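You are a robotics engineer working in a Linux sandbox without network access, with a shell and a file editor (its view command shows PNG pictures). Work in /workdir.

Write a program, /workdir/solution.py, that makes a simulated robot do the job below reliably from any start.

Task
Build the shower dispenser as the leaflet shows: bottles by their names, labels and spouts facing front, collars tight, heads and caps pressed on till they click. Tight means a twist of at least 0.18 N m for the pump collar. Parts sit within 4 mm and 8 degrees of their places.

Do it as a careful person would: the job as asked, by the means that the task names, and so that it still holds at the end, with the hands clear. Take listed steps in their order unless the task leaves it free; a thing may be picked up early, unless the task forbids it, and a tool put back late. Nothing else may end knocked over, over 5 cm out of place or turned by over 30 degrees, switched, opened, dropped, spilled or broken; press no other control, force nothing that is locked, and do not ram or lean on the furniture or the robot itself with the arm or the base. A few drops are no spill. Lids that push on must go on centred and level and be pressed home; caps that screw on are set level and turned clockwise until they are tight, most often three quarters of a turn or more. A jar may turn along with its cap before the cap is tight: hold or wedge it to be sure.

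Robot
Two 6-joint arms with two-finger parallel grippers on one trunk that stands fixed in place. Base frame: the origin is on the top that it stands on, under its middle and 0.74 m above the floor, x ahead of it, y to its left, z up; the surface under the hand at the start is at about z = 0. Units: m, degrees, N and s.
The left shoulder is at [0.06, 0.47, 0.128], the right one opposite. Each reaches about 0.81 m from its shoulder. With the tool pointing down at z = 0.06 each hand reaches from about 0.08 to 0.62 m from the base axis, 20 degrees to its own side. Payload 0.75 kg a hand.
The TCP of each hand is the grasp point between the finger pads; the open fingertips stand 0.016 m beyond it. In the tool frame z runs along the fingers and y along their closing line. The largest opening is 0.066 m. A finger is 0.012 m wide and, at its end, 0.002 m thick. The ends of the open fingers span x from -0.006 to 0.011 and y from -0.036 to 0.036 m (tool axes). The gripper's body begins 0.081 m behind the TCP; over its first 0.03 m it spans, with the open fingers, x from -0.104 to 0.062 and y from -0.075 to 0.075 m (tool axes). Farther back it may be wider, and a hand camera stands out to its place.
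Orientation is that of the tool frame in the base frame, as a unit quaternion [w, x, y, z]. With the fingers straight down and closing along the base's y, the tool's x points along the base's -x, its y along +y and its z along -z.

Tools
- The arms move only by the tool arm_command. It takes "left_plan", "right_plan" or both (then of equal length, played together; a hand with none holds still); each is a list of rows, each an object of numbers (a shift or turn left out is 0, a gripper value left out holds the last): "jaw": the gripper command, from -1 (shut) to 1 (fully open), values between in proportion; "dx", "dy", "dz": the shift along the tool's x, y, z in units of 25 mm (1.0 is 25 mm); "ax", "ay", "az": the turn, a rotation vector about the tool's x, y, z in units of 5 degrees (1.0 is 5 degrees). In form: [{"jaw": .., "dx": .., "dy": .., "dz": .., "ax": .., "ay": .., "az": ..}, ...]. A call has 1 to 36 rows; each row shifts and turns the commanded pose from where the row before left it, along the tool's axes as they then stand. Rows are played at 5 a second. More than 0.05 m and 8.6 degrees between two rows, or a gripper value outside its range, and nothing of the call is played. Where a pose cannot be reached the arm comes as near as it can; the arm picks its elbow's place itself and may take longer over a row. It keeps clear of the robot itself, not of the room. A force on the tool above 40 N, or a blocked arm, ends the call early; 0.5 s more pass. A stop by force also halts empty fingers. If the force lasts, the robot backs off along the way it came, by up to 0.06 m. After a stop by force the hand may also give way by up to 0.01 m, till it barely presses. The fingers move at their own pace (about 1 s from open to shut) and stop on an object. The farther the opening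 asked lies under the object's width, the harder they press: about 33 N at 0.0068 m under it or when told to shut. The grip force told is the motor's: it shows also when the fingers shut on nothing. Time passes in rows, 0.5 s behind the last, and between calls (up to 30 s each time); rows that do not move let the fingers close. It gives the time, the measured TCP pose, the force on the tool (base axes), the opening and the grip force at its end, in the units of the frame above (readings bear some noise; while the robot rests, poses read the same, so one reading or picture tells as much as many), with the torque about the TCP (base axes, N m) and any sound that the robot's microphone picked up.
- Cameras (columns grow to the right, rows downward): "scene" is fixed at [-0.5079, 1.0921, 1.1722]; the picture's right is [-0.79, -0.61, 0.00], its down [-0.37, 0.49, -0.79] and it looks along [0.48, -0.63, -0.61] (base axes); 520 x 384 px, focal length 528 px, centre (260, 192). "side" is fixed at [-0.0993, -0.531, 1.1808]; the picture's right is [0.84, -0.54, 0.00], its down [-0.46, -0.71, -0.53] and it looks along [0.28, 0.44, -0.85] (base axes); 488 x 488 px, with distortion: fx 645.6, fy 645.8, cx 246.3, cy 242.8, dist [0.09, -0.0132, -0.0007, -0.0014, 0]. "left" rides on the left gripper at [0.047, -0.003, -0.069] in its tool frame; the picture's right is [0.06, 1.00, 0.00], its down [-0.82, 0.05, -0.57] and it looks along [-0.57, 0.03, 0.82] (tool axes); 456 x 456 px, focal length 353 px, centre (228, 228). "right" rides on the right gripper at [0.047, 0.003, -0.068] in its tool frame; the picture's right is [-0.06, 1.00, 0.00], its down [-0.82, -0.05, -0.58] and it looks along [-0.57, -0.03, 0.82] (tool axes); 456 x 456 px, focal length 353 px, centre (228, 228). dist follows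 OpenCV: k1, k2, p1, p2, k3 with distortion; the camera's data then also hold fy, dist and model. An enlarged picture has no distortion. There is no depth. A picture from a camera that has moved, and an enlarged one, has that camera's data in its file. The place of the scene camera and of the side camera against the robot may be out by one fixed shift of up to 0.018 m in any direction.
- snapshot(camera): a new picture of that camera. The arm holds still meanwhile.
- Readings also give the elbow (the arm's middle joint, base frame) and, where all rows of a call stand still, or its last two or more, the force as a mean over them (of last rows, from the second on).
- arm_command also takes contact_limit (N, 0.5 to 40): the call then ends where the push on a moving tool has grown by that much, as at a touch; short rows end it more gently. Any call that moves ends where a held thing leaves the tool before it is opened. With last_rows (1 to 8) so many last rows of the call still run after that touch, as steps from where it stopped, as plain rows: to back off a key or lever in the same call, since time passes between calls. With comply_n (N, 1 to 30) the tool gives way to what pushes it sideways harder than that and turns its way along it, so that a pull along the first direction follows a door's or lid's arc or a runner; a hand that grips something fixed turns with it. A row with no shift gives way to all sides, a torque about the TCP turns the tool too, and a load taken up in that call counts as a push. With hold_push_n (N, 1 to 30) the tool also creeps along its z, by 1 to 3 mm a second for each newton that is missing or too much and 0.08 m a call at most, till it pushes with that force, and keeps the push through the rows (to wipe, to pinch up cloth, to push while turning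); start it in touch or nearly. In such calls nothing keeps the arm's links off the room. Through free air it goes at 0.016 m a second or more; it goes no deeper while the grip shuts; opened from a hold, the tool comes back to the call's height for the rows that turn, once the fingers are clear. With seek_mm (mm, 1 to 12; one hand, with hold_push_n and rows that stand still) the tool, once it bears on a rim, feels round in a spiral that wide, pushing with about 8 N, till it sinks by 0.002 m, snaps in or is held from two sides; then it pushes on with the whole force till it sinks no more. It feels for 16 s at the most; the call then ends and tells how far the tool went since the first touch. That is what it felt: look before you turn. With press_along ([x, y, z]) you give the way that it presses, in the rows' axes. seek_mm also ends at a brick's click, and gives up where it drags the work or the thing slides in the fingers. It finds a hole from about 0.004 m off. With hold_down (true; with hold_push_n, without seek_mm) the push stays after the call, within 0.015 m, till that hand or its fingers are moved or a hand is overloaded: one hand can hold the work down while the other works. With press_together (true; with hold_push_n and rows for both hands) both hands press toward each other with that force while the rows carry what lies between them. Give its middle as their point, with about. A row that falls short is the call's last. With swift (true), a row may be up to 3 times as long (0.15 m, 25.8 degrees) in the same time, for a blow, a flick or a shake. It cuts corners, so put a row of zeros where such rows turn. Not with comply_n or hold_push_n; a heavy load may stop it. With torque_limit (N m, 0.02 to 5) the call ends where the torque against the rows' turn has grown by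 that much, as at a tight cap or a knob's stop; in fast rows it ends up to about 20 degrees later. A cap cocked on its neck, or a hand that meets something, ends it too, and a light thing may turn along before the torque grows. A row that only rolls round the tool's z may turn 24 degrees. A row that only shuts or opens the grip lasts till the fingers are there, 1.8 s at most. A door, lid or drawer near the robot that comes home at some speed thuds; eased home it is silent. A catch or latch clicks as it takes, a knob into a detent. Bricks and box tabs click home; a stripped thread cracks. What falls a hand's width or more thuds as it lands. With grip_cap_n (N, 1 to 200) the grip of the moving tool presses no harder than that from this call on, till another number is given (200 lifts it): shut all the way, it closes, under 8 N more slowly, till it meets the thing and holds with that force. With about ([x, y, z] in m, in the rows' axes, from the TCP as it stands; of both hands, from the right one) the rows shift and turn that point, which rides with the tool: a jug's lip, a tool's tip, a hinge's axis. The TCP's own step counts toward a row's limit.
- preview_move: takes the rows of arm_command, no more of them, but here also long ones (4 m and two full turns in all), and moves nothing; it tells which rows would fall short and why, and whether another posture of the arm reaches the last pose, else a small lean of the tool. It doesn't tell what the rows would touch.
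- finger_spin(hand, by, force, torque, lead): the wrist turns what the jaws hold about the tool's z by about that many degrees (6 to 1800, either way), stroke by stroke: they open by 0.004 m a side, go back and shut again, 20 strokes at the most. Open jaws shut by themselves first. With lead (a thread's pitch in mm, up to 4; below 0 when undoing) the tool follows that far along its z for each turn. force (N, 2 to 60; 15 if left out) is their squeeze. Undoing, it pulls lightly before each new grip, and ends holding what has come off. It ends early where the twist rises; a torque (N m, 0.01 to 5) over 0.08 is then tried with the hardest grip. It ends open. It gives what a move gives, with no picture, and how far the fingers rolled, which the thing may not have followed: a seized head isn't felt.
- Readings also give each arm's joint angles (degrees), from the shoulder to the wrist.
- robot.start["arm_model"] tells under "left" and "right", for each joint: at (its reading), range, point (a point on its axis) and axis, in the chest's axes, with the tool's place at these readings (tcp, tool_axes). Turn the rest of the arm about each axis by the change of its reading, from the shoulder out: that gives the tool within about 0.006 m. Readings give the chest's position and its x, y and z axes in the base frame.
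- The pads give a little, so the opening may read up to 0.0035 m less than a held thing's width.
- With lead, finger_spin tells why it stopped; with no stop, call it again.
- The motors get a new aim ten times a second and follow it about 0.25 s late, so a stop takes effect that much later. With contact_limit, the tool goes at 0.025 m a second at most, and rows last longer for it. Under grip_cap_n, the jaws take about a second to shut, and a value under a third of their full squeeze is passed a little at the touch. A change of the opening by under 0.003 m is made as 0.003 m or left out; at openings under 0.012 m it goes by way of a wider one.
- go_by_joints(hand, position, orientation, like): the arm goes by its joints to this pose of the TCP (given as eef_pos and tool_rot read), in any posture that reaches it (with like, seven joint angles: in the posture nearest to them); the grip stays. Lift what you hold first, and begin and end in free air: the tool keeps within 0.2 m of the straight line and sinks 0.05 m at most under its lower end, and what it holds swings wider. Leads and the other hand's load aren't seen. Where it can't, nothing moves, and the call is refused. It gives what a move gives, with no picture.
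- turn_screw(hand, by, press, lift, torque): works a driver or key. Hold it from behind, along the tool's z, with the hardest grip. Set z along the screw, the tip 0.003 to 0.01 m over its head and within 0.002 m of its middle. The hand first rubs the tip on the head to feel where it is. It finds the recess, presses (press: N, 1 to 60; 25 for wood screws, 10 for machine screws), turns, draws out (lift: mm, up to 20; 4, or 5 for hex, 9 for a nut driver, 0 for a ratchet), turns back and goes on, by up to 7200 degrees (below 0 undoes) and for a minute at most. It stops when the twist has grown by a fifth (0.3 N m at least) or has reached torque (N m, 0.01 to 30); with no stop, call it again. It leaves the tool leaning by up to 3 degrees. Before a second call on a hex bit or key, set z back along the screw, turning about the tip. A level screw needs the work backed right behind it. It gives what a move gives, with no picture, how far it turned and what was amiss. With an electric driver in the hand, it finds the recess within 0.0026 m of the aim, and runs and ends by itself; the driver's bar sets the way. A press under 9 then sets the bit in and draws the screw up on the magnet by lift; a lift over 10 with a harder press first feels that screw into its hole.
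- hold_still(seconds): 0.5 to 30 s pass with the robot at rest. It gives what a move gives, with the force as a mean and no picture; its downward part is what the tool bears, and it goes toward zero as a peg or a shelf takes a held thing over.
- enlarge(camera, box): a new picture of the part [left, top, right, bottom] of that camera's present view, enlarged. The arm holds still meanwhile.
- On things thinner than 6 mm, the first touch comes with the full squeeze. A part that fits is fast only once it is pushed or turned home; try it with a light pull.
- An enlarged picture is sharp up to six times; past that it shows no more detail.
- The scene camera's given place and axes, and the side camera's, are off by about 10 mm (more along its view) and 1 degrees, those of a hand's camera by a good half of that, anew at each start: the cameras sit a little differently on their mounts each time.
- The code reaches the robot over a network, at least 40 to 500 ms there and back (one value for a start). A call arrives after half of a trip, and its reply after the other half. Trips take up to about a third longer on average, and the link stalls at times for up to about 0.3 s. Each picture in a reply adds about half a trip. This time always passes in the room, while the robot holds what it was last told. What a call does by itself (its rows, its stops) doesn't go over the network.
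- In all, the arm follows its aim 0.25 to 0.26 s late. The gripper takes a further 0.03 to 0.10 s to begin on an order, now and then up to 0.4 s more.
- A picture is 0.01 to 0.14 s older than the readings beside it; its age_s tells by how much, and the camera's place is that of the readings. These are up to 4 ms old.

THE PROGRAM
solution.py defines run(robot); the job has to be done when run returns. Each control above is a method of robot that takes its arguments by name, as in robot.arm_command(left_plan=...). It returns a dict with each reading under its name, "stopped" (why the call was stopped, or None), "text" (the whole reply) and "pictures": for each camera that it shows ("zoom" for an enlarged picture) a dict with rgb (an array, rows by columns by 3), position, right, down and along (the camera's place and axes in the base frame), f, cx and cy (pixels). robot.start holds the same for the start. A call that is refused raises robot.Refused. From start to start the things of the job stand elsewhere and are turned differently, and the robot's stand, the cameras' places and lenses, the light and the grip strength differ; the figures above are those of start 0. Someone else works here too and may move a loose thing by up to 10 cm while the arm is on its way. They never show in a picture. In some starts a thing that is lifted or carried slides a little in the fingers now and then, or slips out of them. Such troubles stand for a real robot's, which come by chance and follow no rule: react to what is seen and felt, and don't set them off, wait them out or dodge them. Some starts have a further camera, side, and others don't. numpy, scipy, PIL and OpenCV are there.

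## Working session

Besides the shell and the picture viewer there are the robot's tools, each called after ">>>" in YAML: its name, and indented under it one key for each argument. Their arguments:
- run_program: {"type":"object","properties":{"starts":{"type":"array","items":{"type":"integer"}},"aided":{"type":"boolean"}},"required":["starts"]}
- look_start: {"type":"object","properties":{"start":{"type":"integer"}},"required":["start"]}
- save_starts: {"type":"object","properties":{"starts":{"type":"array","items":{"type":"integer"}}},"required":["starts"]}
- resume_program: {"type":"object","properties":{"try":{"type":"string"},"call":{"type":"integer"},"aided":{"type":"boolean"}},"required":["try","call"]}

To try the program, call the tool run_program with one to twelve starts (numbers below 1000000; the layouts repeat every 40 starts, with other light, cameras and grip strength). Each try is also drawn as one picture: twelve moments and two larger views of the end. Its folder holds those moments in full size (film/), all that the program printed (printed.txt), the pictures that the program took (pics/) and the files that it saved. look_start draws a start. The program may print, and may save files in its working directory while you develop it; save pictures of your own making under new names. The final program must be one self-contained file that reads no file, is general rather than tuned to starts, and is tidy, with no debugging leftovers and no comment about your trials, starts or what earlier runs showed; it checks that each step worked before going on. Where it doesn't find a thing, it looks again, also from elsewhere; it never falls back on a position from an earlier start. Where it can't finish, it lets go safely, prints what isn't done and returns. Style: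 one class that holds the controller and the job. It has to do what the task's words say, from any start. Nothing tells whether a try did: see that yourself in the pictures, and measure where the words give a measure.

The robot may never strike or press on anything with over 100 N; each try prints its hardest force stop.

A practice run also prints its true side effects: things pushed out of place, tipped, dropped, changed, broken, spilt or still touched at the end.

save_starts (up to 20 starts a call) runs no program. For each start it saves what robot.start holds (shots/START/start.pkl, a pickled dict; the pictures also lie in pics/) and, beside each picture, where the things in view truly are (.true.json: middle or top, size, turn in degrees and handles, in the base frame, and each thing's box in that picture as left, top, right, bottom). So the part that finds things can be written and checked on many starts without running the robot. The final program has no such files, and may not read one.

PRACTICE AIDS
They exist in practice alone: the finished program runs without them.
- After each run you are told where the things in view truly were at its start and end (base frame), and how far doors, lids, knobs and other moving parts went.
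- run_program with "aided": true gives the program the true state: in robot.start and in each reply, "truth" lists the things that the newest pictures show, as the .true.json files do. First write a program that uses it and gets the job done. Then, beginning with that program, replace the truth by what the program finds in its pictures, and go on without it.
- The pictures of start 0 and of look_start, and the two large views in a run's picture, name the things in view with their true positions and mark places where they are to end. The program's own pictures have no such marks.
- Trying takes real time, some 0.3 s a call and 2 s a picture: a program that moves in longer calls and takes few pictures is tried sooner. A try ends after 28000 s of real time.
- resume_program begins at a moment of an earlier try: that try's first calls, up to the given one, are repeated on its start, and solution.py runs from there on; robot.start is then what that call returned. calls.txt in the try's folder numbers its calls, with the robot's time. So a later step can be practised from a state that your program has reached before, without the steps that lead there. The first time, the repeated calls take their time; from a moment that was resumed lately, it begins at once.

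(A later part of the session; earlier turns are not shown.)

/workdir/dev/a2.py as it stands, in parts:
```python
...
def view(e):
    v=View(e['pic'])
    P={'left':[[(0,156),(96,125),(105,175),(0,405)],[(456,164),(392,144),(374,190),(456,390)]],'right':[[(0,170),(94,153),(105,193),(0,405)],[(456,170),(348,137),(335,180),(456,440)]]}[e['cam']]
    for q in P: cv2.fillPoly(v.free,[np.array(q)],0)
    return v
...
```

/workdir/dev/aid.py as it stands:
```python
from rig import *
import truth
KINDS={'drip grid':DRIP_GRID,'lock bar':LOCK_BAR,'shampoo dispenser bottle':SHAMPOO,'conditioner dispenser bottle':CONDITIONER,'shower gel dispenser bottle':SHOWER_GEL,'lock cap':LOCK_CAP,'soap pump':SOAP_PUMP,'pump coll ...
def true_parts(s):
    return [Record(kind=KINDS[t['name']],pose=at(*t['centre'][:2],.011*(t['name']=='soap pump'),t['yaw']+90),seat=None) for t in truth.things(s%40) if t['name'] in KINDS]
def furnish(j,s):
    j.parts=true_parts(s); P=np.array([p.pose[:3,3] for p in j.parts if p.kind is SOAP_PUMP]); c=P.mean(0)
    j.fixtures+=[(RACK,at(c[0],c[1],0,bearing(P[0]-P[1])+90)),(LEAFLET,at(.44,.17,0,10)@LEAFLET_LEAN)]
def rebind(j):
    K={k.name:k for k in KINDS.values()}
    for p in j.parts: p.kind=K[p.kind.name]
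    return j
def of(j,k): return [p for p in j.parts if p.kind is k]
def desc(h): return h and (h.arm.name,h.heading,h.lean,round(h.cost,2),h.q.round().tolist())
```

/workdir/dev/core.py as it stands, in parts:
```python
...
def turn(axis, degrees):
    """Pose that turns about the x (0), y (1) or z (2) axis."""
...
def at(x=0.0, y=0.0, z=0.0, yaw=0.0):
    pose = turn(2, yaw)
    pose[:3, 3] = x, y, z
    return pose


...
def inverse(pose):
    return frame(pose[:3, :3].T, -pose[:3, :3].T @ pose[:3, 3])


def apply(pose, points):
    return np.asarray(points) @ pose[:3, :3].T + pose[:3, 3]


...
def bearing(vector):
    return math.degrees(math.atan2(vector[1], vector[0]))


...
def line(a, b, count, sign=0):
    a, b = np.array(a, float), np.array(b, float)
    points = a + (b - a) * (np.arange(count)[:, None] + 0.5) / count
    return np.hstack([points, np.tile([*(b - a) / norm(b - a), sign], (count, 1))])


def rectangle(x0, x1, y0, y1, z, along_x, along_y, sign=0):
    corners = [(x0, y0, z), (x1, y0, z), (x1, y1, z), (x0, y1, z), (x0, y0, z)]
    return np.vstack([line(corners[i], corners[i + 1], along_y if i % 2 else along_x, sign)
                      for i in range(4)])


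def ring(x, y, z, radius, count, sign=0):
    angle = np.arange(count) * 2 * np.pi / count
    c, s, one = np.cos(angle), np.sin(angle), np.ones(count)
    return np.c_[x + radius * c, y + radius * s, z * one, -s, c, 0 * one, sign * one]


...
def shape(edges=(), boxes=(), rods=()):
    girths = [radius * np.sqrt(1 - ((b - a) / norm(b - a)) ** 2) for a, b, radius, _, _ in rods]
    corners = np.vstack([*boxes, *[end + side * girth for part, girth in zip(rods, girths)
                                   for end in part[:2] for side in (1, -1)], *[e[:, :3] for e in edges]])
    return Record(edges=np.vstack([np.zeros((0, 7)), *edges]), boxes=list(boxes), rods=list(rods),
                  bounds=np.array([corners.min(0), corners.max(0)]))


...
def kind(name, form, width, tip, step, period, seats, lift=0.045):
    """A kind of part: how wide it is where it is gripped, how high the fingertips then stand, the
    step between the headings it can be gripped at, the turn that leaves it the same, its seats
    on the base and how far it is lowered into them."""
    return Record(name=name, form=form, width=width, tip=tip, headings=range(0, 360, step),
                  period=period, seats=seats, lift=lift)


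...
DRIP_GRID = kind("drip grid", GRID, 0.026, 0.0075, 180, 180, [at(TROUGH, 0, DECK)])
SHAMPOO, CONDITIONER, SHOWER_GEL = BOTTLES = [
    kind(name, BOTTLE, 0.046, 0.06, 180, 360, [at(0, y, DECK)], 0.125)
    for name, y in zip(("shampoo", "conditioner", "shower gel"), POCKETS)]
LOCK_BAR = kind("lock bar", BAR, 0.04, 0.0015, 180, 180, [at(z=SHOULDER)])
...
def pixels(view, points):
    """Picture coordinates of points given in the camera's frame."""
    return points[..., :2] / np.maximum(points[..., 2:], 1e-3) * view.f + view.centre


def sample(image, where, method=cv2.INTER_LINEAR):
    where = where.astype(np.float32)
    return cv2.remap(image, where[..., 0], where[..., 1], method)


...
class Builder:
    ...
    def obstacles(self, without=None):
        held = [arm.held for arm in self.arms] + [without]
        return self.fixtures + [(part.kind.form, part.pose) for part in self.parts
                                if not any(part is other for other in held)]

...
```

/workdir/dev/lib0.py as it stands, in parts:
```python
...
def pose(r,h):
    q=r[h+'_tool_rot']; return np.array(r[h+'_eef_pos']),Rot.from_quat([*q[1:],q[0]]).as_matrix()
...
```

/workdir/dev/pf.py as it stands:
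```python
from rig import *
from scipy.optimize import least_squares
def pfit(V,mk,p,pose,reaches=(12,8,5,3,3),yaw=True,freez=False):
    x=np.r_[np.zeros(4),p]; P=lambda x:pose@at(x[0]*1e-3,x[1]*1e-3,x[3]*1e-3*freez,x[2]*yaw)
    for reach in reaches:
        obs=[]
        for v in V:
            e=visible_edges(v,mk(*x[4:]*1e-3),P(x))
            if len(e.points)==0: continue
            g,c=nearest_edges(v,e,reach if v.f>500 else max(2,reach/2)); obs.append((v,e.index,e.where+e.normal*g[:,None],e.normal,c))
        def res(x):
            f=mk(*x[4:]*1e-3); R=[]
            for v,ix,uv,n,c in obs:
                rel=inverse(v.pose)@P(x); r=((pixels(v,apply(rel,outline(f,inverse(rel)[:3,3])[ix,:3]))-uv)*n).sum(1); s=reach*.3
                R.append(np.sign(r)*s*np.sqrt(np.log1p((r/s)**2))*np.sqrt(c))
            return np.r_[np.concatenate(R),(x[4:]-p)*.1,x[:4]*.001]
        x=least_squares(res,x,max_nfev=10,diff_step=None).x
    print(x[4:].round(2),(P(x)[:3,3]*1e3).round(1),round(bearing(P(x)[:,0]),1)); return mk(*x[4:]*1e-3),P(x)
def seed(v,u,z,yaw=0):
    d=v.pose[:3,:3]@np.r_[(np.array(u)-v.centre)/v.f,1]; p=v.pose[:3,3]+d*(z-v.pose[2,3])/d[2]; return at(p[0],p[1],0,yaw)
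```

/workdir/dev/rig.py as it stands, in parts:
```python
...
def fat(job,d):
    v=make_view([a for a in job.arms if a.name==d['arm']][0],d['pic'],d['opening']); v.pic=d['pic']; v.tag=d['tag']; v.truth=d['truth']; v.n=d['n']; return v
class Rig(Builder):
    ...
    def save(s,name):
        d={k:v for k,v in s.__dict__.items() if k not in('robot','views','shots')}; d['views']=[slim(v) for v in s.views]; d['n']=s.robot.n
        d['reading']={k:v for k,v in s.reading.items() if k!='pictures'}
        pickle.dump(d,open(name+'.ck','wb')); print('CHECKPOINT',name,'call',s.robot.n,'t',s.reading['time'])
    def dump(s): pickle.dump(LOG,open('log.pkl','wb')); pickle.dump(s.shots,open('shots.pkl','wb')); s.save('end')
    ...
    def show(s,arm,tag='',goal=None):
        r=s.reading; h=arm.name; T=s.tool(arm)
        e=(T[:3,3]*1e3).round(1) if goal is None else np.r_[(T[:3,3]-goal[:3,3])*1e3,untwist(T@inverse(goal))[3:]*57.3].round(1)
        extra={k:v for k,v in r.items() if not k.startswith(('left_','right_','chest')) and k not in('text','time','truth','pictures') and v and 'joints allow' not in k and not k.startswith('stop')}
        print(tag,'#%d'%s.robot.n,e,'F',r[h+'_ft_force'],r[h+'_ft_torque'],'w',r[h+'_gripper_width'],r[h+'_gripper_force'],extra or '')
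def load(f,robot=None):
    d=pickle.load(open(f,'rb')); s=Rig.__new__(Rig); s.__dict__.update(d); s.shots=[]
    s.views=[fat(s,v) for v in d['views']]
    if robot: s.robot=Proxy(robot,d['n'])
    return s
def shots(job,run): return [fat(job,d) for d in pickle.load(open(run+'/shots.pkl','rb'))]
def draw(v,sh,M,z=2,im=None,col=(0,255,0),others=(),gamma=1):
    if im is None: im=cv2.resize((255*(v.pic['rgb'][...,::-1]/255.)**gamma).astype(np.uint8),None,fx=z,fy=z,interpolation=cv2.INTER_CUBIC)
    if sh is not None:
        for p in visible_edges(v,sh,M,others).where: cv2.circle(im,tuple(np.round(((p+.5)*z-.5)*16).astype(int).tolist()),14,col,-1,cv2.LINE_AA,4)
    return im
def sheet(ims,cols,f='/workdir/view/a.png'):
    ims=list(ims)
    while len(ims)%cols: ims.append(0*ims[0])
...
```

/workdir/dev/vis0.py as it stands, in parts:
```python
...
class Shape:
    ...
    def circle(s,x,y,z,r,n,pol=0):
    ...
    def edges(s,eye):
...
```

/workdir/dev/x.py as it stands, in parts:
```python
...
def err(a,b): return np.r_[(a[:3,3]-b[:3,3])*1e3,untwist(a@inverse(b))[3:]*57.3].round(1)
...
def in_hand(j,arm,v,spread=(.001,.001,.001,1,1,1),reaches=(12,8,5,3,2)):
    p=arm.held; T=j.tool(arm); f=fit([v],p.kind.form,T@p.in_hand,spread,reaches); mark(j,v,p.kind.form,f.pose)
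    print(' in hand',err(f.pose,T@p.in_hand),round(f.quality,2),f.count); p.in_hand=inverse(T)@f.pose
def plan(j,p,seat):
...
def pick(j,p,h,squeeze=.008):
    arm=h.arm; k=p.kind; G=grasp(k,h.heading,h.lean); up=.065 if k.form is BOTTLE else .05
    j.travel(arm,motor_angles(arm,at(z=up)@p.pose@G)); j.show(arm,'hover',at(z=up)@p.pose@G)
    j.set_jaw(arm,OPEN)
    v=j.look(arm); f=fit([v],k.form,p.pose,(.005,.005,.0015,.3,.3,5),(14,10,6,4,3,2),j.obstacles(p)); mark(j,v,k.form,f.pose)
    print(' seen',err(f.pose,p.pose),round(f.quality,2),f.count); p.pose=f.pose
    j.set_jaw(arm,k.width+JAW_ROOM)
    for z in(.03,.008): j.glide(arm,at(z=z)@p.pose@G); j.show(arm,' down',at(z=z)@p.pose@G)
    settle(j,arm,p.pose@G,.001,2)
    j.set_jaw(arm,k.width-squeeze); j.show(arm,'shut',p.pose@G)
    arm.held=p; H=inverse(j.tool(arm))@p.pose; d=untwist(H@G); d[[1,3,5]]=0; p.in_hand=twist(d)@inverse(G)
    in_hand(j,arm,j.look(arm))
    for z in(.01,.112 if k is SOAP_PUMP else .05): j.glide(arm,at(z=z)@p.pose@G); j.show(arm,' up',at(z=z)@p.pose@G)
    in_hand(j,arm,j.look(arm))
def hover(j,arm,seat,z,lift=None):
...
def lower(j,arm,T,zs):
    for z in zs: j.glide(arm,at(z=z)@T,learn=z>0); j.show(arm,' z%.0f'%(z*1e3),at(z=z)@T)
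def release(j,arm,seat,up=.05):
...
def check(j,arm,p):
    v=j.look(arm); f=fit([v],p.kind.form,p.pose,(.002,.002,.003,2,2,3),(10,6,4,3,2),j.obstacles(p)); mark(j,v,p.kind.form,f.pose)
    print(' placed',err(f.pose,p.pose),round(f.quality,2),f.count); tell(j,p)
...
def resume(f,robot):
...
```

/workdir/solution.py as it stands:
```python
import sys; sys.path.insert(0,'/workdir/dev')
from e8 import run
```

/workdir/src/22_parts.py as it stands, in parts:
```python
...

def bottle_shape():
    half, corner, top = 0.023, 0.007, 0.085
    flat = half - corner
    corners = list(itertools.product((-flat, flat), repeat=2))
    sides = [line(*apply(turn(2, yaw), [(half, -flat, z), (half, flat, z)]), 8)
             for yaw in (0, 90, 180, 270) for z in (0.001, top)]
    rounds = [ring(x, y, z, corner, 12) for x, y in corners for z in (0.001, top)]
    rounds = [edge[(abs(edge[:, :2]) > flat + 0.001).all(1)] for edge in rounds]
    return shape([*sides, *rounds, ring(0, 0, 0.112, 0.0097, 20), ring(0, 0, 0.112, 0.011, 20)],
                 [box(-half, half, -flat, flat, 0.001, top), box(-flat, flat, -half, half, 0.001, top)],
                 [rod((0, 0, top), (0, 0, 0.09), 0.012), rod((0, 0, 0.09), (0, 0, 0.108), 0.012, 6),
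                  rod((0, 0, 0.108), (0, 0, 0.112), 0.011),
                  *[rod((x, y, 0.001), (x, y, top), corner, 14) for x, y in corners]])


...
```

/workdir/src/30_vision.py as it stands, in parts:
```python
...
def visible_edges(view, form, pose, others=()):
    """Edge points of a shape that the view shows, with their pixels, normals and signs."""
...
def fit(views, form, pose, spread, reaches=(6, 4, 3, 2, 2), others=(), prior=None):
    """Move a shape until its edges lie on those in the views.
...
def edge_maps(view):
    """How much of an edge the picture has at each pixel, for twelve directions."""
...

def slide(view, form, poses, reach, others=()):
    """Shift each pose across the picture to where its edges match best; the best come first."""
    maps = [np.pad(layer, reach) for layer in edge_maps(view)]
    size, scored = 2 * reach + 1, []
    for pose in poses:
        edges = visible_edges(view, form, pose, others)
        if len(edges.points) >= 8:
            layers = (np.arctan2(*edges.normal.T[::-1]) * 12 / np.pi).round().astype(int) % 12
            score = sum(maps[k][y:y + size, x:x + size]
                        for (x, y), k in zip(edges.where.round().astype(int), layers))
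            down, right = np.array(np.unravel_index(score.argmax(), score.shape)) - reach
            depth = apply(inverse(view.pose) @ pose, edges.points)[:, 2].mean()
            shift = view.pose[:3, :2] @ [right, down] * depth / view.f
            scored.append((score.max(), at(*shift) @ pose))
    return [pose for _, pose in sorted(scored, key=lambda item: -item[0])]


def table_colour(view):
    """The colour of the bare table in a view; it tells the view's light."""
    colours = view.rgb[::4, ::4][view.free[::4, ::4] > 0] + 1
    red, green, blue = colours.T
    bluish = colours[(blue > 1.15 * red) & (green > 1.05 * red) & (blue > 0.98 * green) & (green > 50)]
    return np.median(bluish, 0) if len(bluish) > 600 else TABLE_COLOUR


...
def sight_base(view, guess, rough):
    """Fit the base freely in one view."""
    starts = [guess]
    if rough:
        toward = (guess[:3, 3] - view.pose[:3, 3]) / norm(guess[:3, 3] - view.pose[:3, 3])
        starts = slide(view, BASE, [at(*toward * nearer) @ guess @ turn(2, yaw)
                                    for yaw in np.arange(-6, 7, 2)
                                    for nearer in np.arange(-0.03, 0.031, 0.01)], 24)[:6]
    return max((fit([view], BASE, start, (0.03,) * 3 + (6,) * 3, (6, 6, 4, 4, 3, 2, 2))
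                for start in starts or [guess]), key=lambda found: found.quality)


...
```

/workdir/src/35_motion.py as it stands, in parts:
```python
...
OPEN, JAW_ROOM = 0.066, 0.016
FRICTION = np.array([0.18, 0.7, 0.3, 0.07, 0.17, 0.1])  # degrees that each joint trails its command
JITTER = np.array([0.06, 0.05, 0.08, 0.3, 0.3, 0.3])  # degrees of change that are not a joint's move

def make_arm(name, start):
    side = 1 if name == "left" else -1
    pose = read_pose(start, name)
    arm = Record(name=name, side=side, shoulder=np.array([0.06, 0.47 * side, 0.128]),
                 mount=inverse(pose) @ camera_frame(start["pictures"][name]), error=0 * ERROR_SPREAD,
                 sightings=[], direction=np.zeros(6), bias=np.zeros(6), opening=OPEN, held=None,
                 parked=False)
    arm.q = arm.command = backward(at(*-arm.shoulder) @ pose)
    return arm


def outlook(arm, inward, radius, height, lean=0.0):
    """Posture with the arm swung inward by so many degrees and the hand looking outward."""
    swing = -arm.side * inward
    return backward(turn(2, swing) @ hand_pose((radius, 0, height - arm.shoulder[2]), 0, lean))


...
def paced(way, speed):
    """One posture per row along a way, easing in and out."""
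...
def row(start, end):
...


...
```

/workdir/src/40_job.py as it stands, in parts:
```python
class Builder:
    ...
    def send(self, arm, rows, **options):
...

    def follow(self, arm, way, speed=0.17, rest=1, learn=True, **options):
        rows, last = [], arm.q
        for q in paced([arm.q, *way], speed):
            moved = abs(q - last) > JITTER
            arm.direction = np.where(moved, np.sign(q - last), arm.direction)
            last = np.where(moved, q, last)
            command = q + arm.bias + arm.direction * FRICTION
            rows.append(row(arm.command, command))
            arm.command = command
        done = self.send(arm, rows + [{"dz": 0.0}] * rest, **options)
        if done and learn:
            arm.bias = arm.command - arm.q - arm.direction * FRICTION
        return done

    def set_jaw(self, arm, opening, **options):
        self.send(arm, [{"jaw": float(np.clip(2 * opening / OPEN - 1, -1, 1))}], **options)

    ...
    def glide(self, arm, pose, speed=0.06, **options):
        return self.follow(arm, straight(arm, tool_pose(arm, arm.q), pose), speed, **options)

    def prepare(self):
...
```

View /workdir/view/a.png

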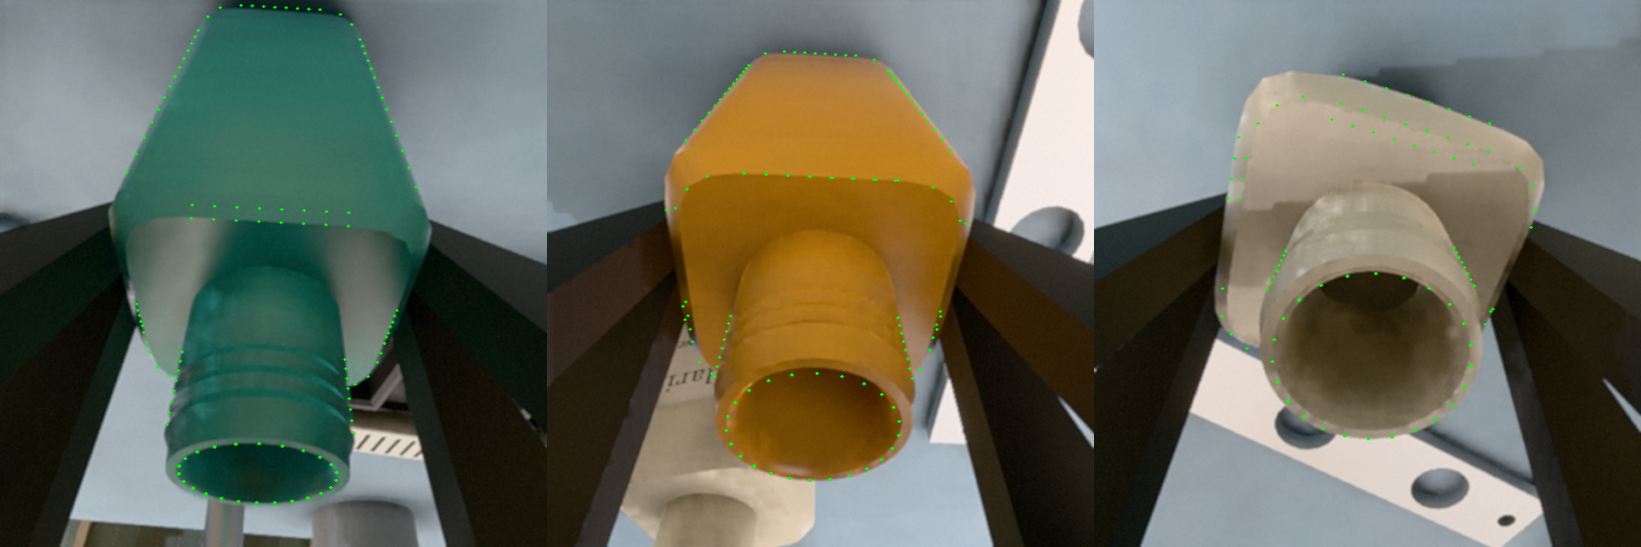

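```bash
cd /workdir/dev; cat > b5.py <<'E'
from pf import *
run='../runs/015_start0'; j=load(run+'/end.ck'); D=pickle.load(open(run+'/shots.pkl','rb')); ims=[]
for i in(6,11,16):
    v=fat(j,D[i]); P=v.pose@D[i]['marks'][0][1]; P=at(P[0,3],P[1,3],0,bearing(P[:,0])-10*(i==16)); print((inverse(P)@v.pose)[:3,3])
    for z in(0,.082,.088,.112):
        g=np.arange(-.03,.03,.00015); pts=np.stack([*np.meshgrid(g,g),np.full((len(g),)*2,z)],-1)
        im=sample(np.float32(v.pic['rgb']),pixels(v,apply(inverse(v.pose)@P,pts)),cv2.INTER_CUBIC); im=np.ascontiguousarray((255*(im.clip(0,255)/255)**.7).astype(np.uint8)[...,::-1])
        for a in(-23,-20,-11,0,11,20,23):
            for b in range(-30,30,2):
                for p in((a,b),(b,a)): cv2.circle(im,tuple(int(round((t+30)/.15)) for t in p),0,(255,0,255) if abs(a)==23 else (0,0,255),2 if abs(a)==23 else 1)
        ims.append(im)
sheet(ims,4)
E
python3 b5.py
```

```text
[-0.0009  0.0556  0.1308]
[-0.0013  0.042   0.1412]
[ 0.0059 -0.0272  0.1472]
```

View /workdir/view/a.png

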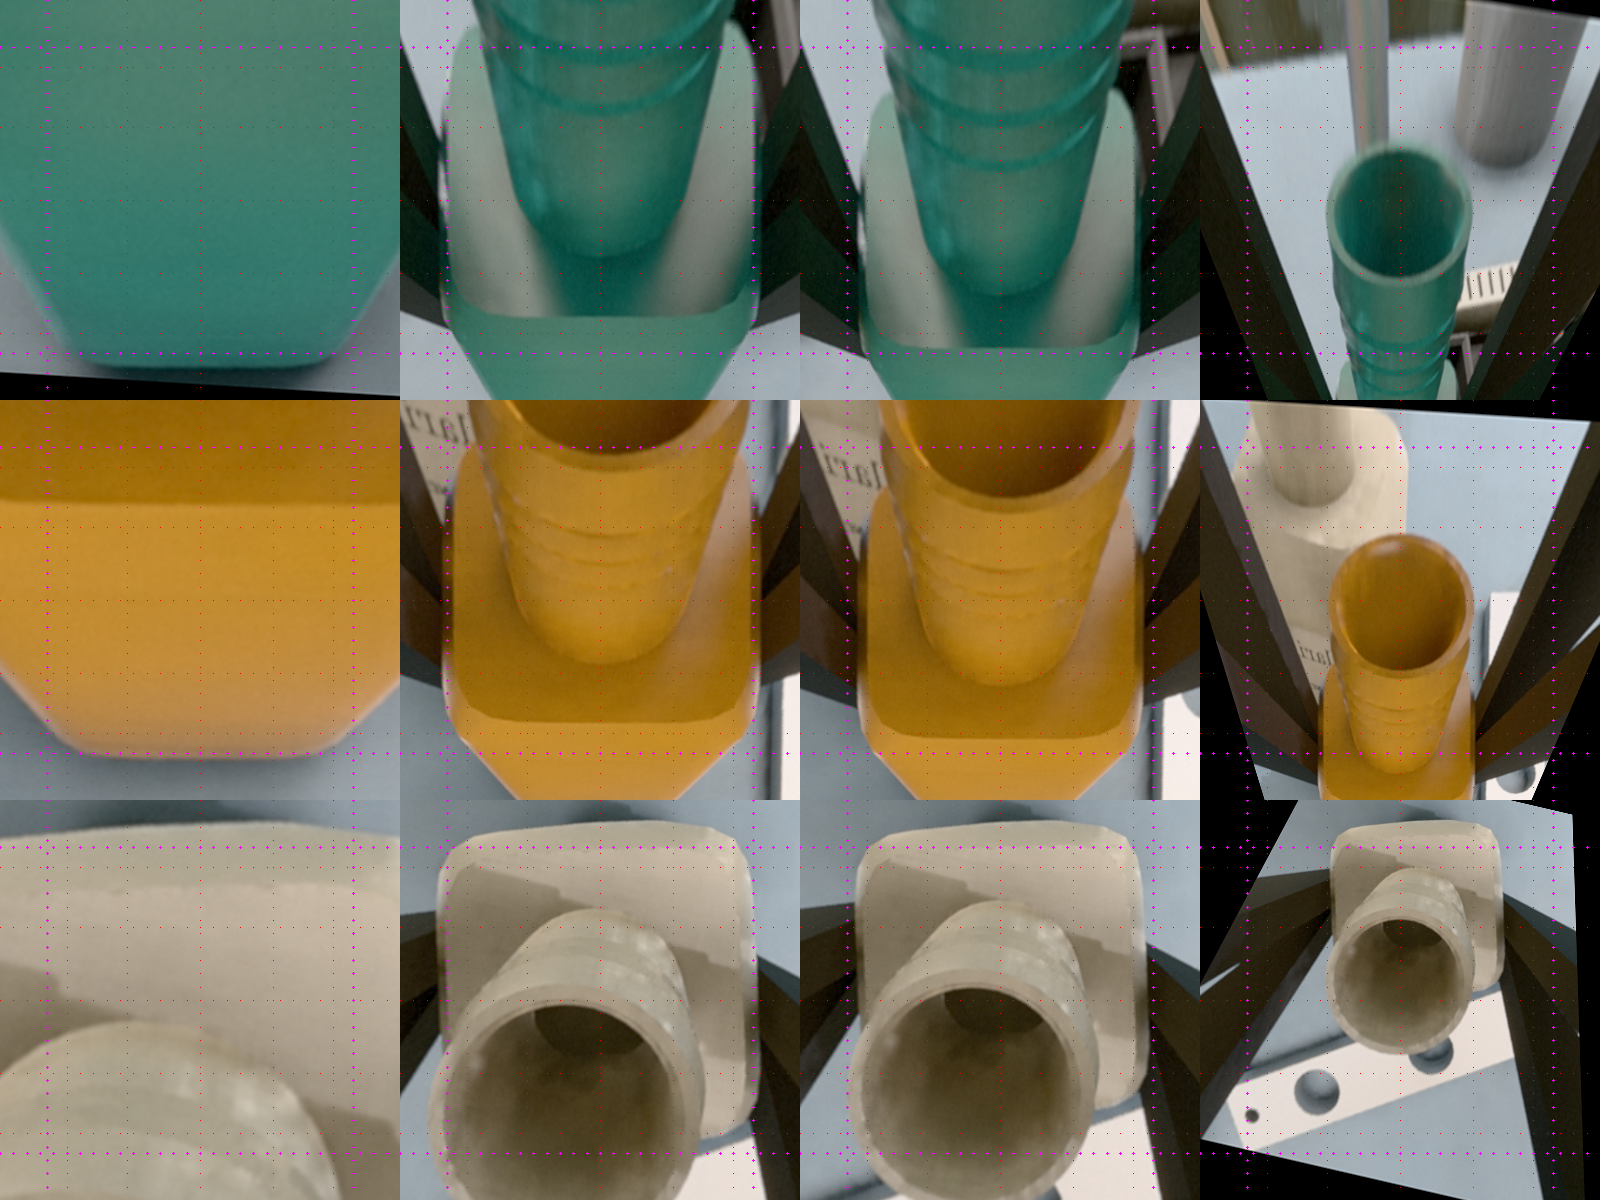

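```bash
cd /workdir; python3 - <<'E'
p='src/22_parts.py'; s=open(p).read()
a=s.index('def bottle_shape'); b=s.index('BAR = ')
s=s[:a]+'''def rounded_square(half, corner, z):
    flat = half - corner
    quarter = np.vstack([line((half, -flat, z), (half, flat, z), 7), ring(flat, flat, z, corner, 16)[1:4]])
    return np.vstack([np.c_[apply(side, quarter[:, :3]), apply(side, quarter[:, 3:6]), quarter[:, 6]]
                      for side in SIDES])


SIDES = [turn(2, yaw) for yaw in (0, 90, 180, 270)]
BOTTLE = shape(
    [rounded_square(0.023, 0.009, 0), rounded_square(0.0202, 0.009, 0.0884),
     ring(0, 0, 0.112, 0.0095, 24, -1), ring(0, 0, 0.112, 0.0109, 16)],
    [box(-0.0232, 0.0232, -0.014, 0.014, 0.003, 0.084), box(-0.014, 0.014, -0.0232, 0.0232, 0.003, 0.084),
     box(-0.0175, 0.0175, -0.0175, 0.0175, 0.003, 0.0882)],
    [rod((0, 0, 0.088), (0, 0, 0.112), 0.0109), rod((0, 0, 0.094), (0, 0, 0.108), 0.0119, 6),
     *[rod(*apply(side, [(0.014, 0.014, 0.003), (0.014, 0.014, 0.084)]), 0.009, 14) for side in SIDES],
     *[rod(*apply(side, [(0.018, -0.013, 0.083), (0.018, 0.013, 0.083)]), 0.005, 7) for side in SIDES]])
GRID = shape([rectangle(-0.013, 0.013, -0.095, 0.095, z, 10, 30, 1) for z in (0.0005, 0.0135)]
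             + [rectangle(-0.009, 0.009, y - 0.001, y + 0.001, 0.014, 1, 1, -1)
                for y in np.arange(-0.084, 0.085, 0.008)],
             [box(-0.013, 0.013, -0.095, 0.095, 0.0005, 0.0135)])
'''+s[b:]
open(p,'w').write(s)

p='src/35_motion.py'; s=open(p).read()
a=s.index('FRICTION ='); b=s.index('def make_arm')
s=s[:a]+'''JITTER = np.array([0.06, 0.05, 0.08, 0.2, 0.2, 0.2])  # degrees of change that do not count as a move
# The robot stops solving for its joints once it is near; a shiver of the wrist makes it finish.
SHIVER = [{"az": 0.15}, {"az": -0.3}, {"az": 0.15}]
REST = [{"dz": 0.0}]


'''+s[b:]
s=s.replace('''def outlook(''','''def lead(q, direction):
    """Degrees by which each joint's command must lead it, against gravity and friction."""
    upper, fore = np.sin(np.radians([q[1] + CRANK, q[1] + q[2]]))
    gravity = np.array([0, -1.0 * (upper + 0.6 * fore), -0.35 * fore, 0, 0, 0])
    return gravity + direction * [0.07, 0.62 + 0.5 * upper, 0.26, 0.03, 0.08, 0.0]


def outlook(''')
open(p,'w').write(s)

p='src/40_job.py'; s=open(p).read()
a=s.index('    def follow'); b=s.index('    def set_jaw')
s=s[:a]+'''    def follow(self, arm, way, speed=0.17, ending=REST, learn=0.7, **options):
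        rows, last = [], arm.q
        for q in paced([arm.q, *way], speed):
            moved = abs(q - last) > JITTER
            arm.direction = np.where(moved, np.sign(q - last), arm.direction)
            last = np.where(moved, q, last)
            command = q + arm.bias + lead(q, arm.direction)
            rows.append(row(arm.command, command))
            arm.command = command
        done = self.send(arm, rows + ending, **options)
        if done:
            arm.bias = arm.bias + learn * (way[-1] - arm.q)
        return done

'''+s[b:]
s=s.replace('rest=0)','ending=[])').replace('speed, **options)\n','speed,\n                           SHIVER + REST, **options)\n')
open(p,'w').write(s)

p='src/30_vision.py'; s=open(p).read()
s=s.replace('''def table_colour(''','''def refit(view, form, pose, spread, others=()):
    """Fit a shape near a pose, trying the starts that spread allows."""
    depth = norm(apply(pose, form.bounds.mean(0)) - view.pose[:3, 3])
    reach = int(np.clip(3 * max(spread[:3]) * view.f / depth, 4, 40))
    step = np.degrees(0.002 / norm(form.bounds[:, :2], axis=1).max())
    turns = int(2 * spread[5] / step)
    starts = slide(view, form, [pose @ turn(2, step * k) for k in range(-turns, turns + 1)], reach, others)
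    fine = max(2, round(0.0008 * view.f / depth))
    return max((fit([view], form, start, spread, (2 * fine, 2 * fine, fine + 1, fine, fine), others, pose)
                for start in [pose] + starts[:3]), key=lambda found: found.quality)


def table_colour(''')
open(p,'w').write(s)
E
cd dev; cat > b6.py <<'E'
from x import *
run='../runs/015_start0'; j=load(run+'/end.ck'); D=pickle.load(open(run+'/shots.pkl','rb')); ims=[]; rng=np.random.default_rng(0)
for i in range(20):
    v=fat(j,D[i]); P=v.pose@D[i]['marks'][0][1]; F=GRID if i<5 else BOTTLE; t=time.time()
    if i<5: P=P@at(y=-.004)
    f=refit(v,F,P,(.004,.004,.0015,.3,.3,6)); t=time.time()-t
    E=np.array([err(refit(v,F,f.pose@at(*rng.normal(0,.003,2),rng.normal(0,.001),rng.normal(0,3)),(.004,.004,.0015,.3,.3,6)).pose,f.pose) for _ in range(6)])
    print(i,err(f.pose,P),round(f.quality,2),f.count,abs(E).max(0),round(t,2)); ims.append(draw(v,F,f.pose,.7,gamma=.8))
sheet(ims,5)
E
python3 b6.py
```

```text
0 [-0.1  0.8 -0.1 -0.  -0.  -0. ] 0.72 110 [1.1 7.9 0.2 0.  0.  0. ] 0.21
1 [-0.1  0.6 -0.1 -0.1  0.   0. ] 0.89 112 [1.1 7.9 0.  0.  0.  0. ] 0.21
2 [-0.1  0.3 -0.4 -0.1 -0.  -0. ] 0.85 112 [1.2 7.9 0.2 0.2 0.  0. ] 0.21
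3 [-0.   1.   0.1 -0.   0.  -0. ] 0.86 112 [0.  8.  0.  0.1 0.  0. ] 0.21
4 [-0.2 -0.4  3.9 -0.2 -0.   0.4] 0.48 116 [0.4 7.1 2.9 0.4 0.  0.3] 0.17
5 [ 1.4  0.1  1.7 -0.  -0.1  0.7] 0.63 112 [0.1 0.1 0.2 0.  0.1 0.4] 0.23
6 [ 1.8  0.2  0.5  0.1 -0.2  0.5] 0.77 109 [0.1 0.1 0.  0.  0.  0.2] 0.23
7 [ 1.5  0.2  0.3  0.  -0.2  0.5] 0.85 109 [0.  0.  0.  0.  0.  0.2] 0.23
8 [-0.3  0.8  0.5 -0.2  0.2  0.7] 0.69 109 [0.5 0.2 0.1 0.1 0.3 0.7] 0.23
9 [ 0.1  1.5  1.8  0.2 -0.   0.2] 0.57 113 [0.1 0.1 0.2 0.2 0.  0.4] 0.33
10 [ 0.8 -0.7  0.8 -0.2 -0.4  0.7] 0.69 136 [0.2 0.1 0.1 0.1 0.1 0.2] 0.21
11 [ 0.7 -0.8  0.4 -0.1 -0.4  0.4] 0.85 106 [0.5 0.3 0.1 0.1 0.3 2.2] 0.23
12 [-0.7 -0.6  0.3 -0.   0.3  0.7] 0.79 106 [0.7 0.6 0.1 0.3 0.4 0.3] 0.24
13 [ 0.2  1.   0.5  0.2 -0.1  3.1] 0.76 107 [0.1 0.1 0.  0.  0.  0.4] 0.22
14 [ 0.1  1.2  1.8  0.2 -0.  -1.4] 0.65 135 [0.  0.1 0.5 0.  0.1 2.7] 0.22
15 [  2.6   0.6   3.9   0.   -0.4 -12. ] 0.61 134 [0.1 0.2 0.5 0.1 0.1 0.2] 0.23
16 [  3.    0.5   0.8   0.3  -0.5 -12.8] 0.52 85 [ 2.5  2.9  1.9  0.2  0.2 12.2] 0.22
17 [  2.   -0.4   0.7  -0.1  -0.3 -15.5] 0.45 84 [4.  3.5 2.1 0.1 0.2 4.8] 0.22
18 [-0.1 -1.6  0.4 -0.2 -0.  -8.7] 0.39 89 [0.8 2.1 2.2 0.9 0.4 8.3] 0.22
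19 [ 0.2  0.4  0.6  0.2 -0.1 -0.8] 0.54 106 [0.3 0.4 0.4 0.2 0.2 0.8] 0.21
```

```bash
cd /workdir; python3 - <<'E'
p='src/30_vision.py'; s=open(p).read()
a=s.index('            down, right = np.array(np.unravel'); b=s.index('    return [pose for _, pose in sorted(scored')
s=s[:a]+'''            depth = apply(inverse(view.pose) @ pose, edges.points)[:, 2].mean()
            for down, right in peaks(score, 5)[:4]:
                shift = view.pose[:3, :2] @ [right - reach, down - reach] * depth / view.f
                scored.append((score[down, right], at(*shift) @ pose))
'''+s[b:]
s=s.replace('''def slide(''','''def peaks(score, window):
    """Rows and columns of a map's local maxima, the highest first."""
    places = np.argwhere(score >= cv2.dilate(score, np.ones((window, window), np.uint8)))
    return places[np.argsort(-score[tuple(places.T)])]


def slide(''').replace('starts[:3]), key','starts[:5]), key').replace('np.degrees(0.002 / norm(form.bounds[:, :2], axis=1).max())','np.degrees(0.003 / norm(form.bounds[:, :2], axis=1).max())')
open(p,'w').write(s)
E
cd dev; python3 b6.py | sed -n '1,5p;16,20p'
```

```text
0 [-0.1  0.8 -0.1 -0.  -0.  -0. ] 0.72 110 [1.1 7.9 0.2 0.1 0.  0. ] 0.22
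1 [-0.1  0.6 -0.1 -0.1  0.   0. ] 0.89 112 [1.1 7.9 0.1 0.  0.  0. ] 0.21
2 [-0.1  0.3 -0.4 -0.1 -0.  -0. ] 0.85 112 [1.2 7.9 0.2 0.2 0.  0. ] 0.21
3 [-0.   1.   0.1 -0.   0.  -0. ] 0.86 112 [0.  8.  0.  0.1 0.  0. ] 0.2
4 [-0.2 -0.4  3.9 -0.2 -0.   0.4] 0.48 116 [0.5 7.1 3.8 0.4 0.  0.3] 0.2
15 [  2.6   0.6   3.9   0.   -0.4 -12. ] 0.61 134 [0.1 0.2 0.5 0.1 0.1 0.2] 0.24
16 [  3.    0.5   0.8   0.3  -0.5 -12.8] 0.52 85 [1.5 1.6 1.6 0.2 0.2 7.5] 0.25
17 [  2.   -0.4   0.7  -0.1  -0.3 -15.5] 0.45 84 [4.  3.3 2.1 0.1 0.2 4.8] 0.23
18 [-1.3 -1.6  1.3 -0.2  0.1 -8.8] 0.37 85 [1.2 2.  2.3 0.9 0.4 6.8] 0.25
19 [ 0.2  0.4  0.7  0.2 -0.1 -0.6] 0.54 106 [0.3 0.4 0.5 0.2 0.2 0.7] 0.23
```

```bash
cd /workdir; python3 - <<'E'
p='src/30_vision.py'; s=open(p).read()
a=s.index('def slide('); b=s.index('def table_colour(')
s=s[:a]+'''def slide(view, form, poses, axes, reach, others=()):
    """Shift each pose along two axes to where its edges match the view; the best come first."""
    maps, scored = np.array(edge_maps(view)), []
    for pose in poses:
        edges = visible_edges(view, form, pose, others)
        if len(edges.points) >= 8:
            layers = (np.arctan2(*edges.normal.T[::-1]) * 12 / np.pi).round().astype(int) % 12
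            seen = apply(inverse(view.pose) @ pose, edges.points).astype(np.float32)
            count = int(np.clip(1.4 * reach * view.f / np.median(seen[:, 2]), 3, 45))
            shifts = np.dstack(np.meshgrid(*[np.linspace(-reach, reach, count)] * 2)) @ axes
            where = pixels(view, seen + np.float32(shifts @ view.pose[:3, :3])[:, :, None])
            where = where.round().astype(int).clip(0, np.array(view.free.shape[::-1]) - 1)
            score = maps[layers, where[..., 1], where[..., 0]].sum(2)
            scored += [(score[i, j], at(*shifts[i, j]) @ pose) for i, j in peaks(score, 5)[:4]]
    return [pose for _, pose in sorted(scored, key=lambda item: -item[0])]


def best_fit(view, form, starts, prior, spread, others=()):
    depth = norm(apply(prior, form.bounds.mean(0)) - view.pose[:3, 3])
    fine = max(2, round(0.0008 * view.f / depth))
    return max((fit([view], form, start, spread, (2 * fine, 2 * fine, fine + 1, fine, fine), others, prior)
                for start in [prior] + starts[:4]), key=lambda found: found.quality)


def refit(view, form, pose, spread, others=()):
    """Fit a shape that stands near a pose, from the best starts that spread allows."""
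    step = math.degrees(0.003 / abs(form.bounds[:, :2]).max())
    turns = int(2 * spread[5] / step)
    poses = [pose @ turn(2, step * k) for k in range(-turns, turns + 1)]
    return best_fit(view, form, slide(view, form, poses, np.eye(3)[:2], 3 * spread[0], others),
                    pose, spread, others)


'''+s[b:]
s=s.replace('''for nearer in np.arange(-0.03, 0.031, 0.01)], 24)[:6]''','''for nearer in np.arange(-0.03, 0.031, 0.01)],
                       view.pose[:3, :2].T, 0.024)[:6]''')
open(p,'w').write(s)
E
cd dev; python3 b6.py | sed -n '1,8p;16,20p'
```

```text
0 [ 1.  -7.  -0.2  0.1  0.  -0. ] 0.76 116 [0.  0.1 0.2 0.1 0.  0. ] 0.33
1 [ 1.  -7.2  0.   0.1  0.  -0. ] 0.98 119 [0.  0.1 0.1 0.  0.  0. ] 0.32
2 [ 1.1 -7.5 -0.2  0.1 -0.  -0. ] 0.93 119 [0.  0.1 0.1 0.  0.  0. ] 0.31
3 [-0.  -6.9  0.   0.1  0.  -0. ] 0.94 118 [0.  0.  0.1 0.  0.  0. ] 0.33
4 [-0.2 -0.4  3.9 -0.2 -0.   0.4] 0.48 116 [0.5 8.1 3.8 0.4 0.  0.3] 0.26
5 [ 1.4  0.1  1.6 -0.  -0.1  0.9] 0.62 112 [0.1 0.1 0.2 0.  0.1 0.3] 0.26
6 [ 1.8  0.3  0.5  0.1 -0.2  0.5] 0.78 109 [0.1 0.  0.  0.  0.  0.2] 0.27
7 [ 1.5  0.2  0.3  0.  -0.2  0.5] 0.84 109 [0.  0.  0.  0.  0.  0.2] 0.27
15 [ 0.4  0.1 -1.2  0.  -0.1  0.6] 0.46 135 [0.1 0.2 0.6 0.1 0.1 0.3] 0.25
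16 [  2.9   0.9   2.3   0.3  -0.4 -12. ] 0.61 85 [0.3 0.3 0.3 0.1 0.1 1.5] 0.25
17 [  2.5   0.2   1.6   0.1  -0.4 -12.9] 0.47 85 [0.3 0.8 1.2 0.2 0.1 3. ] 0.24
18 [-0.1 -1.6  0.4 -0.2 -0.  -8.7] 0.38 89 [0.4 2.  2.2 0.8 0.3 6.5] 0.26
19 [ 0.2  0.4  0.6  0.2 -0.1 -0.8] 0.54 106 [0.3 0.4 0.4 0.2 0.2 0.8] 0.25
```

```bash
cd /workdir; python3 - <<'E'
p='src/30_vision.py'; s=open(p).read()
s=s.replace('''    turns = int(2 * spread[5] / step)
    poses = [pose @ turn(2, step * k) for k in range(-turns, turns + 1)]
''','''    turns, rises = int(2 * spread[5] / step), int(2.1 * spread[2] / 0.003)
    poses = [pose @ at(z=0.003 * i, yaw=step * k)
             for i in range(-rises, rises + 1) for k in range(-turns, turns + 1)]
''')
open(p,'w').write(s)
p='dev/x.py'; s=open(p).read()
s=s.replace("fit([v],k.form,p.pose,(.005,.005,.0015,.3,.3,5),(14,10,6,4,3,2),j.obstacles(p))","refit(v,k.form,p.pose,(.004,.004,.0015,.3,.3,4*(k.period>15)),j.obstacles(p))")
s=s.replace("fit([v],p.kind.form,T@p.in_hand,spread,reaches)","best_fit(v,p.kind.form,slide(v,p.kind.form,[T@p.in_hand],T[:3,[0,2]].T,.004),T@p.in_hand,spread)")
s=s.replace("fit([v],p.kind.form,p.pose,(.002,.002,.003,2,2,3),(10,6,4,3,2),j.obstacles(p))","refit(v,p.kind.form,p.pose,(.002,.002,.003,2,2,3*(p.kind.period>15)),j.obstacles(p))")
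s=s.replace("learn=z>0","learn=.7*(z>0)")
open(p,'w').write(s)
p='dev/aid.py'; s=open(p).read()
s=s.replace("round(h.cost,2),h.q.round().tolist()","round(float(h.cost),2),h.q.round().astype(int).tolist()")
open(p,'w').write(s)
p='dev/rig.py'; s=open(p).read()
s=s.replace("'F',r[h+'_ft_force'],r[h+'_ft_torque'],'w',r[h+'_gripper_width'],r[h+'_gripper_force'],extra or '')","'F',*r[h+'_ft_force'],'Tz',r[h+'_ft_torque'][2],'w',r[h+'_gripper_width'],extra or '')")
open(p,'w').write(s)
E
cd dev; cat > e6.py <<'E'
from x import *
def run(robot):
    j=resume('/workdir/runs/014_start0/cal.ck',robot); furnish(j,0)
    for a in j.arms: a.bias=a.command-a.q-lead(a.q,a.direction)
    try:
        for k in [DRIP_GRID,SHOWER_GEL,SHAMPOO,CONDITIONER]:
            p=of(j,k)[0]; seat=k.seats[0]; a,b=plan(j,p,seat); seat=seat@turn(2,b.heading-a.heading)
            pick(j,p,a); T=hover(j,a.arm,seat,.04); lower(j,a.arm,T,(.022,.016,.008,.003,-.002)); release(j,a.arm,seat,.07)
        j.save('bottles')
        k=LOCK_BAR; p=of(j,k)[0]; seat=k.seats[0]; a,b=plan(j,p,seat); seat=seat@turn(2,b.heading-a.heading)
        pick(j,p,a); T=hover(j,a.arm,seat,.05,.06); lower(j,a.arm,T,(.035,.028,.025,.021,.016,.008,.003,-.002)); release(j,a.arm,seat,.07)
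    finally: j.dump()
E
sed -i 's/e8/e6/' ../solution.py
```

```text
(no output)
```

>>> resume_program:
  try: "014_start0"
  call: 63
  aided: true

```text
start 0: the program ran to its end; ended at 355 s after 130 calls; force stops 0; side effects: none; picture: runs/019_start0/film.png
truly, at the start (base frame, m): lock bar middle [0.311, 0.341, 0.004], turned -95.0 degrees; drip grid middle [0.186, 0.314, 0.007], turned -82.0 degrees; shampoo dispenser bottle middle [0.391, 0.299, 0.056], turned 84.0 degrees; soap pump middle [0.478, -0.16, 0.074], turned -100.0 degrees; conditioner dispenser bottle middle [0.422, 0.369, 0.056], turned 12.0 degrees; soap pump middle [0.469, -0.21, 0.074], turned -100.0 degrees; shower gel dispenser bottle middle [0.393, 0.166, 0.056], turned -171.0 degrees; soap pump middle [0.46, -0.259, 0.074], turned -100.0 degrees; pump collar middle [0.313, -0.155, 0.008], turned -59.0 degrees; pump head middle [0.244, -0.125, 0.009], turned -80.0 degrees; pump collar middle [0.376, -0.187, 0.008], turned -70.0 degrees; pump head middle [0.107, -0.215, 0.009], turned -121.0 degrees; pump collar middle [0.336, -0.307, 0.008], turned -54.0 degrees; pump head middle [0.203, -0.206, 0.009], turned -59.0 degrees; lock cap middle [0.147, 0.095, 0.008], turned -50.0 degrees; lock cap middle [0.157, -0.034, 0.008], turned -61.0 degrees
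truly, at the end (base frame, m): lock bar middle [0.353, 0.054, 0.02], turned 91.0 degrees; drip grid middle [0.244, 0.05, 0.029], turned -90.0 degrees; shampoo dispenser bottle middle [0.299, 0.122, 0.078], turned -90.0 degrees; soap pump middle [0.478, -0.16, 0.074], turned -100.0 degrees; conditioner dispenser bottle middle [0.299, 0.05, 0.078], turned -90.0 degrees; soap pump middle [0.469, -0.21, 0.074], turned -100.0 degrees; shower gel dispenser bottle middle [0.299, -0.023, 0.078], turned -90.0 degrees; soap pump middle [0.46, -0.259, 0.074], turned -100.0 degrees; pump collar middle [0.313, -0.155, 0.008], turned -59.0 degrees; pump head middle [0.244, -0.125, 0.009], turned -80.0 degrees; pump collar middle [0.376, -0.187, 0.008], turned -70.0 degrees; pump head middle [0.107, -0.215, 0.009], turned -121.0 degrees; pump collar middle [0.336, -0.307, 0.008], turned -54.0 degrees; pump head middle [0.203, -0.206, 0.009], turned -59.0 degrees; lock cap middle [0.147, 0.095, 0.008], turned -50.0 degrees; lock cap middle [0.157, -0.034, 0.008], turned -61.0 degrees
 1.  -0.5  0.3  0.1  0.1] F -2.8 3.2 0.1 Tz 0.03 w 0.0449 
 z16 #158 [ 0.5 -0.8  0.9  0.1 -0.1 -0.1] F -1.4 0.6 2.1 Tz -0.01 w 0.0449 
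 z8 #159 [-0.3 -0.7  1.5 -0.1  0.1 -0.2] F 1.3 -0.6 2.4 Tz -0.01 w 0.0449 
 z3 #160 [ 0.1  0.1 -1.5  0.   0.   0.4] F 1.6 -2.9 8.4 Tz -0.01 w 0.0449 
 z-2 #161 [ 0.5 -0.2  3.3 -0.3 -0.2 -0.1] F 0.1 -0.2 10.0 Tz -0.02 w 0.0449 
open #162 [304.   54.4  99. ] F 2.2 -3.1 2.4 Tz -0.02 w 0.0558 
 placed [-0.8 -1.1  2.1 -0.4  0.6 -1.5] 0.55 125
 TRUE {'centre': [0.3, 0.05, 0.078], 'yaw': -90.0, 'tilt': 0, 'foot_top_z': [0.022, 0.134]}
CHECKPOINT bottles call 165 t 303.6
lock bar ('left', 0, 0, 0.0, [-27, 1, 134, 0, 45, -111]) ('left', 180, 0, 0.02, [-61, 27, 71, 0, 81, 30])
hover #166 [-2.2 -2.3 -1.4 -0.7  0.3  0.3] F 0.1 0.1 4.2 Tz 0.0 w 0.0657 
 seen [ 3.8 -1.7 -0.  -0.1  0.  -0.1] 0.92 132
 down #170 [ 1.   0.1 -0.7 -0.4  0.2  0.2] F -1.3 1.2 1.6 Tz 0.02 w 0.0558 
 down #171 [-0.9  1.2 -0.8  0.1  0.4 -0.4] F -2.0 0.2 1.5 Tz 0.02 w 0.0558 
 settle #172 [ 0.5 -0.9 -0.8 -0.2 -0.2 -0.1] F 0.0 1.3 3.8 Tz 0.04 w 0.0558 
 settle #173 [-0.6 -0.3  0.6  0.1  0.   0. ] F 1.8 -1.7 -3.4 Tz -0.06 w 0.0558 
shut #174 [-0.5 -0.1  0.9 -0.2 -0.  -0. ] F 2.7 -0.9 -0.4 Tz 0.05 w 0.0393 
 in hand [-0.2  0.3 -0.4  0.   0.2  0.1] 0.94 124
 up #176 [-0.1 -0.  -0.8  0.1  0.   0. ] F 1.2 -0.8 -6.5 Tz 0.01 w 0.0393 
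 up #177 [-0.3  1.5 -1.   0.1  0.   0.5] F -0.3 -0.2 -6.0 Tz 0.04 w 0.0393 
 in hand [ 0.2  0.1 -0.4  0.1  0.1  0. ] 0.88 124
 settle #180 [ 0.8 -0.2  0.6  0.2 -0.3 -0. ] F 0.0 -0.7 0.0 Tz 0.01 w 0.0393 
 in hand [-0.2 -0.2  0.2 -0.1  0.  -0.1] 0.78 124
 base [ 3.7 -0.  -0.5  0.  -0.   0. ] 0.73 15
 z35 #182 [-0.6  0.5 -3.1  0.4  0.   0.2] F 2.3 -3.8 1.2 Tz 0.01 w 0.0393 
 z28 #183 [-0.2 -0.1  0.9  0.1 -0.   0.1] F 5.3 -8.0 -1.2 Tz 0.02 w 0.0393 
 z25 #184 [-0.3  0.2  0.3 -0.  -0.  -0.1] F 3.4 -4.6 -1.7 Tz 0.02 w 0.0393 
 z21 #185 [ 0.8 -0.7  3.1 -0.4 -0.  -0. ] F 2.7 -4.7 11.8 Tz -0.01 w 0.0393 
 z16 #186 [ 0.7 -0.7  8.  -0.9 -0.4  0.1] F 2.7 -2.4 15.3 Tz -0.06 w 0.0393 
 z8 #187 [ 0.7 -0.8 14.9 -1.6 -0.9  0.1] F 0.5 0.8 22.0 Tz -0.04 w 0.0393 
stopped: stopped in row 5 (left hand): the held thing left the tool; the commanded pose is now the measured one
 z3 #188 [ 0.3 -0.2 -4.6  0.5  0.  -0.4] F 0.2 -0.3 3.6 Tz 0.0 w 0.032 
 z-2 #189 [-0.1  0.1  0.4 -0.2 -0.  -0. ] F 5.0 -5.1 9.7 Tz -0.02 w 0.0317 
open #190 [308.1  47.3 127.9] F 2.8 -4.6 2.0 Tz 0.01 w 0.0498 
 placed [-0.1 -1.8  7.5 -0.   0.4 -0.1] 0.31 101
CHECKPOINT end call 193 t 355.1
```

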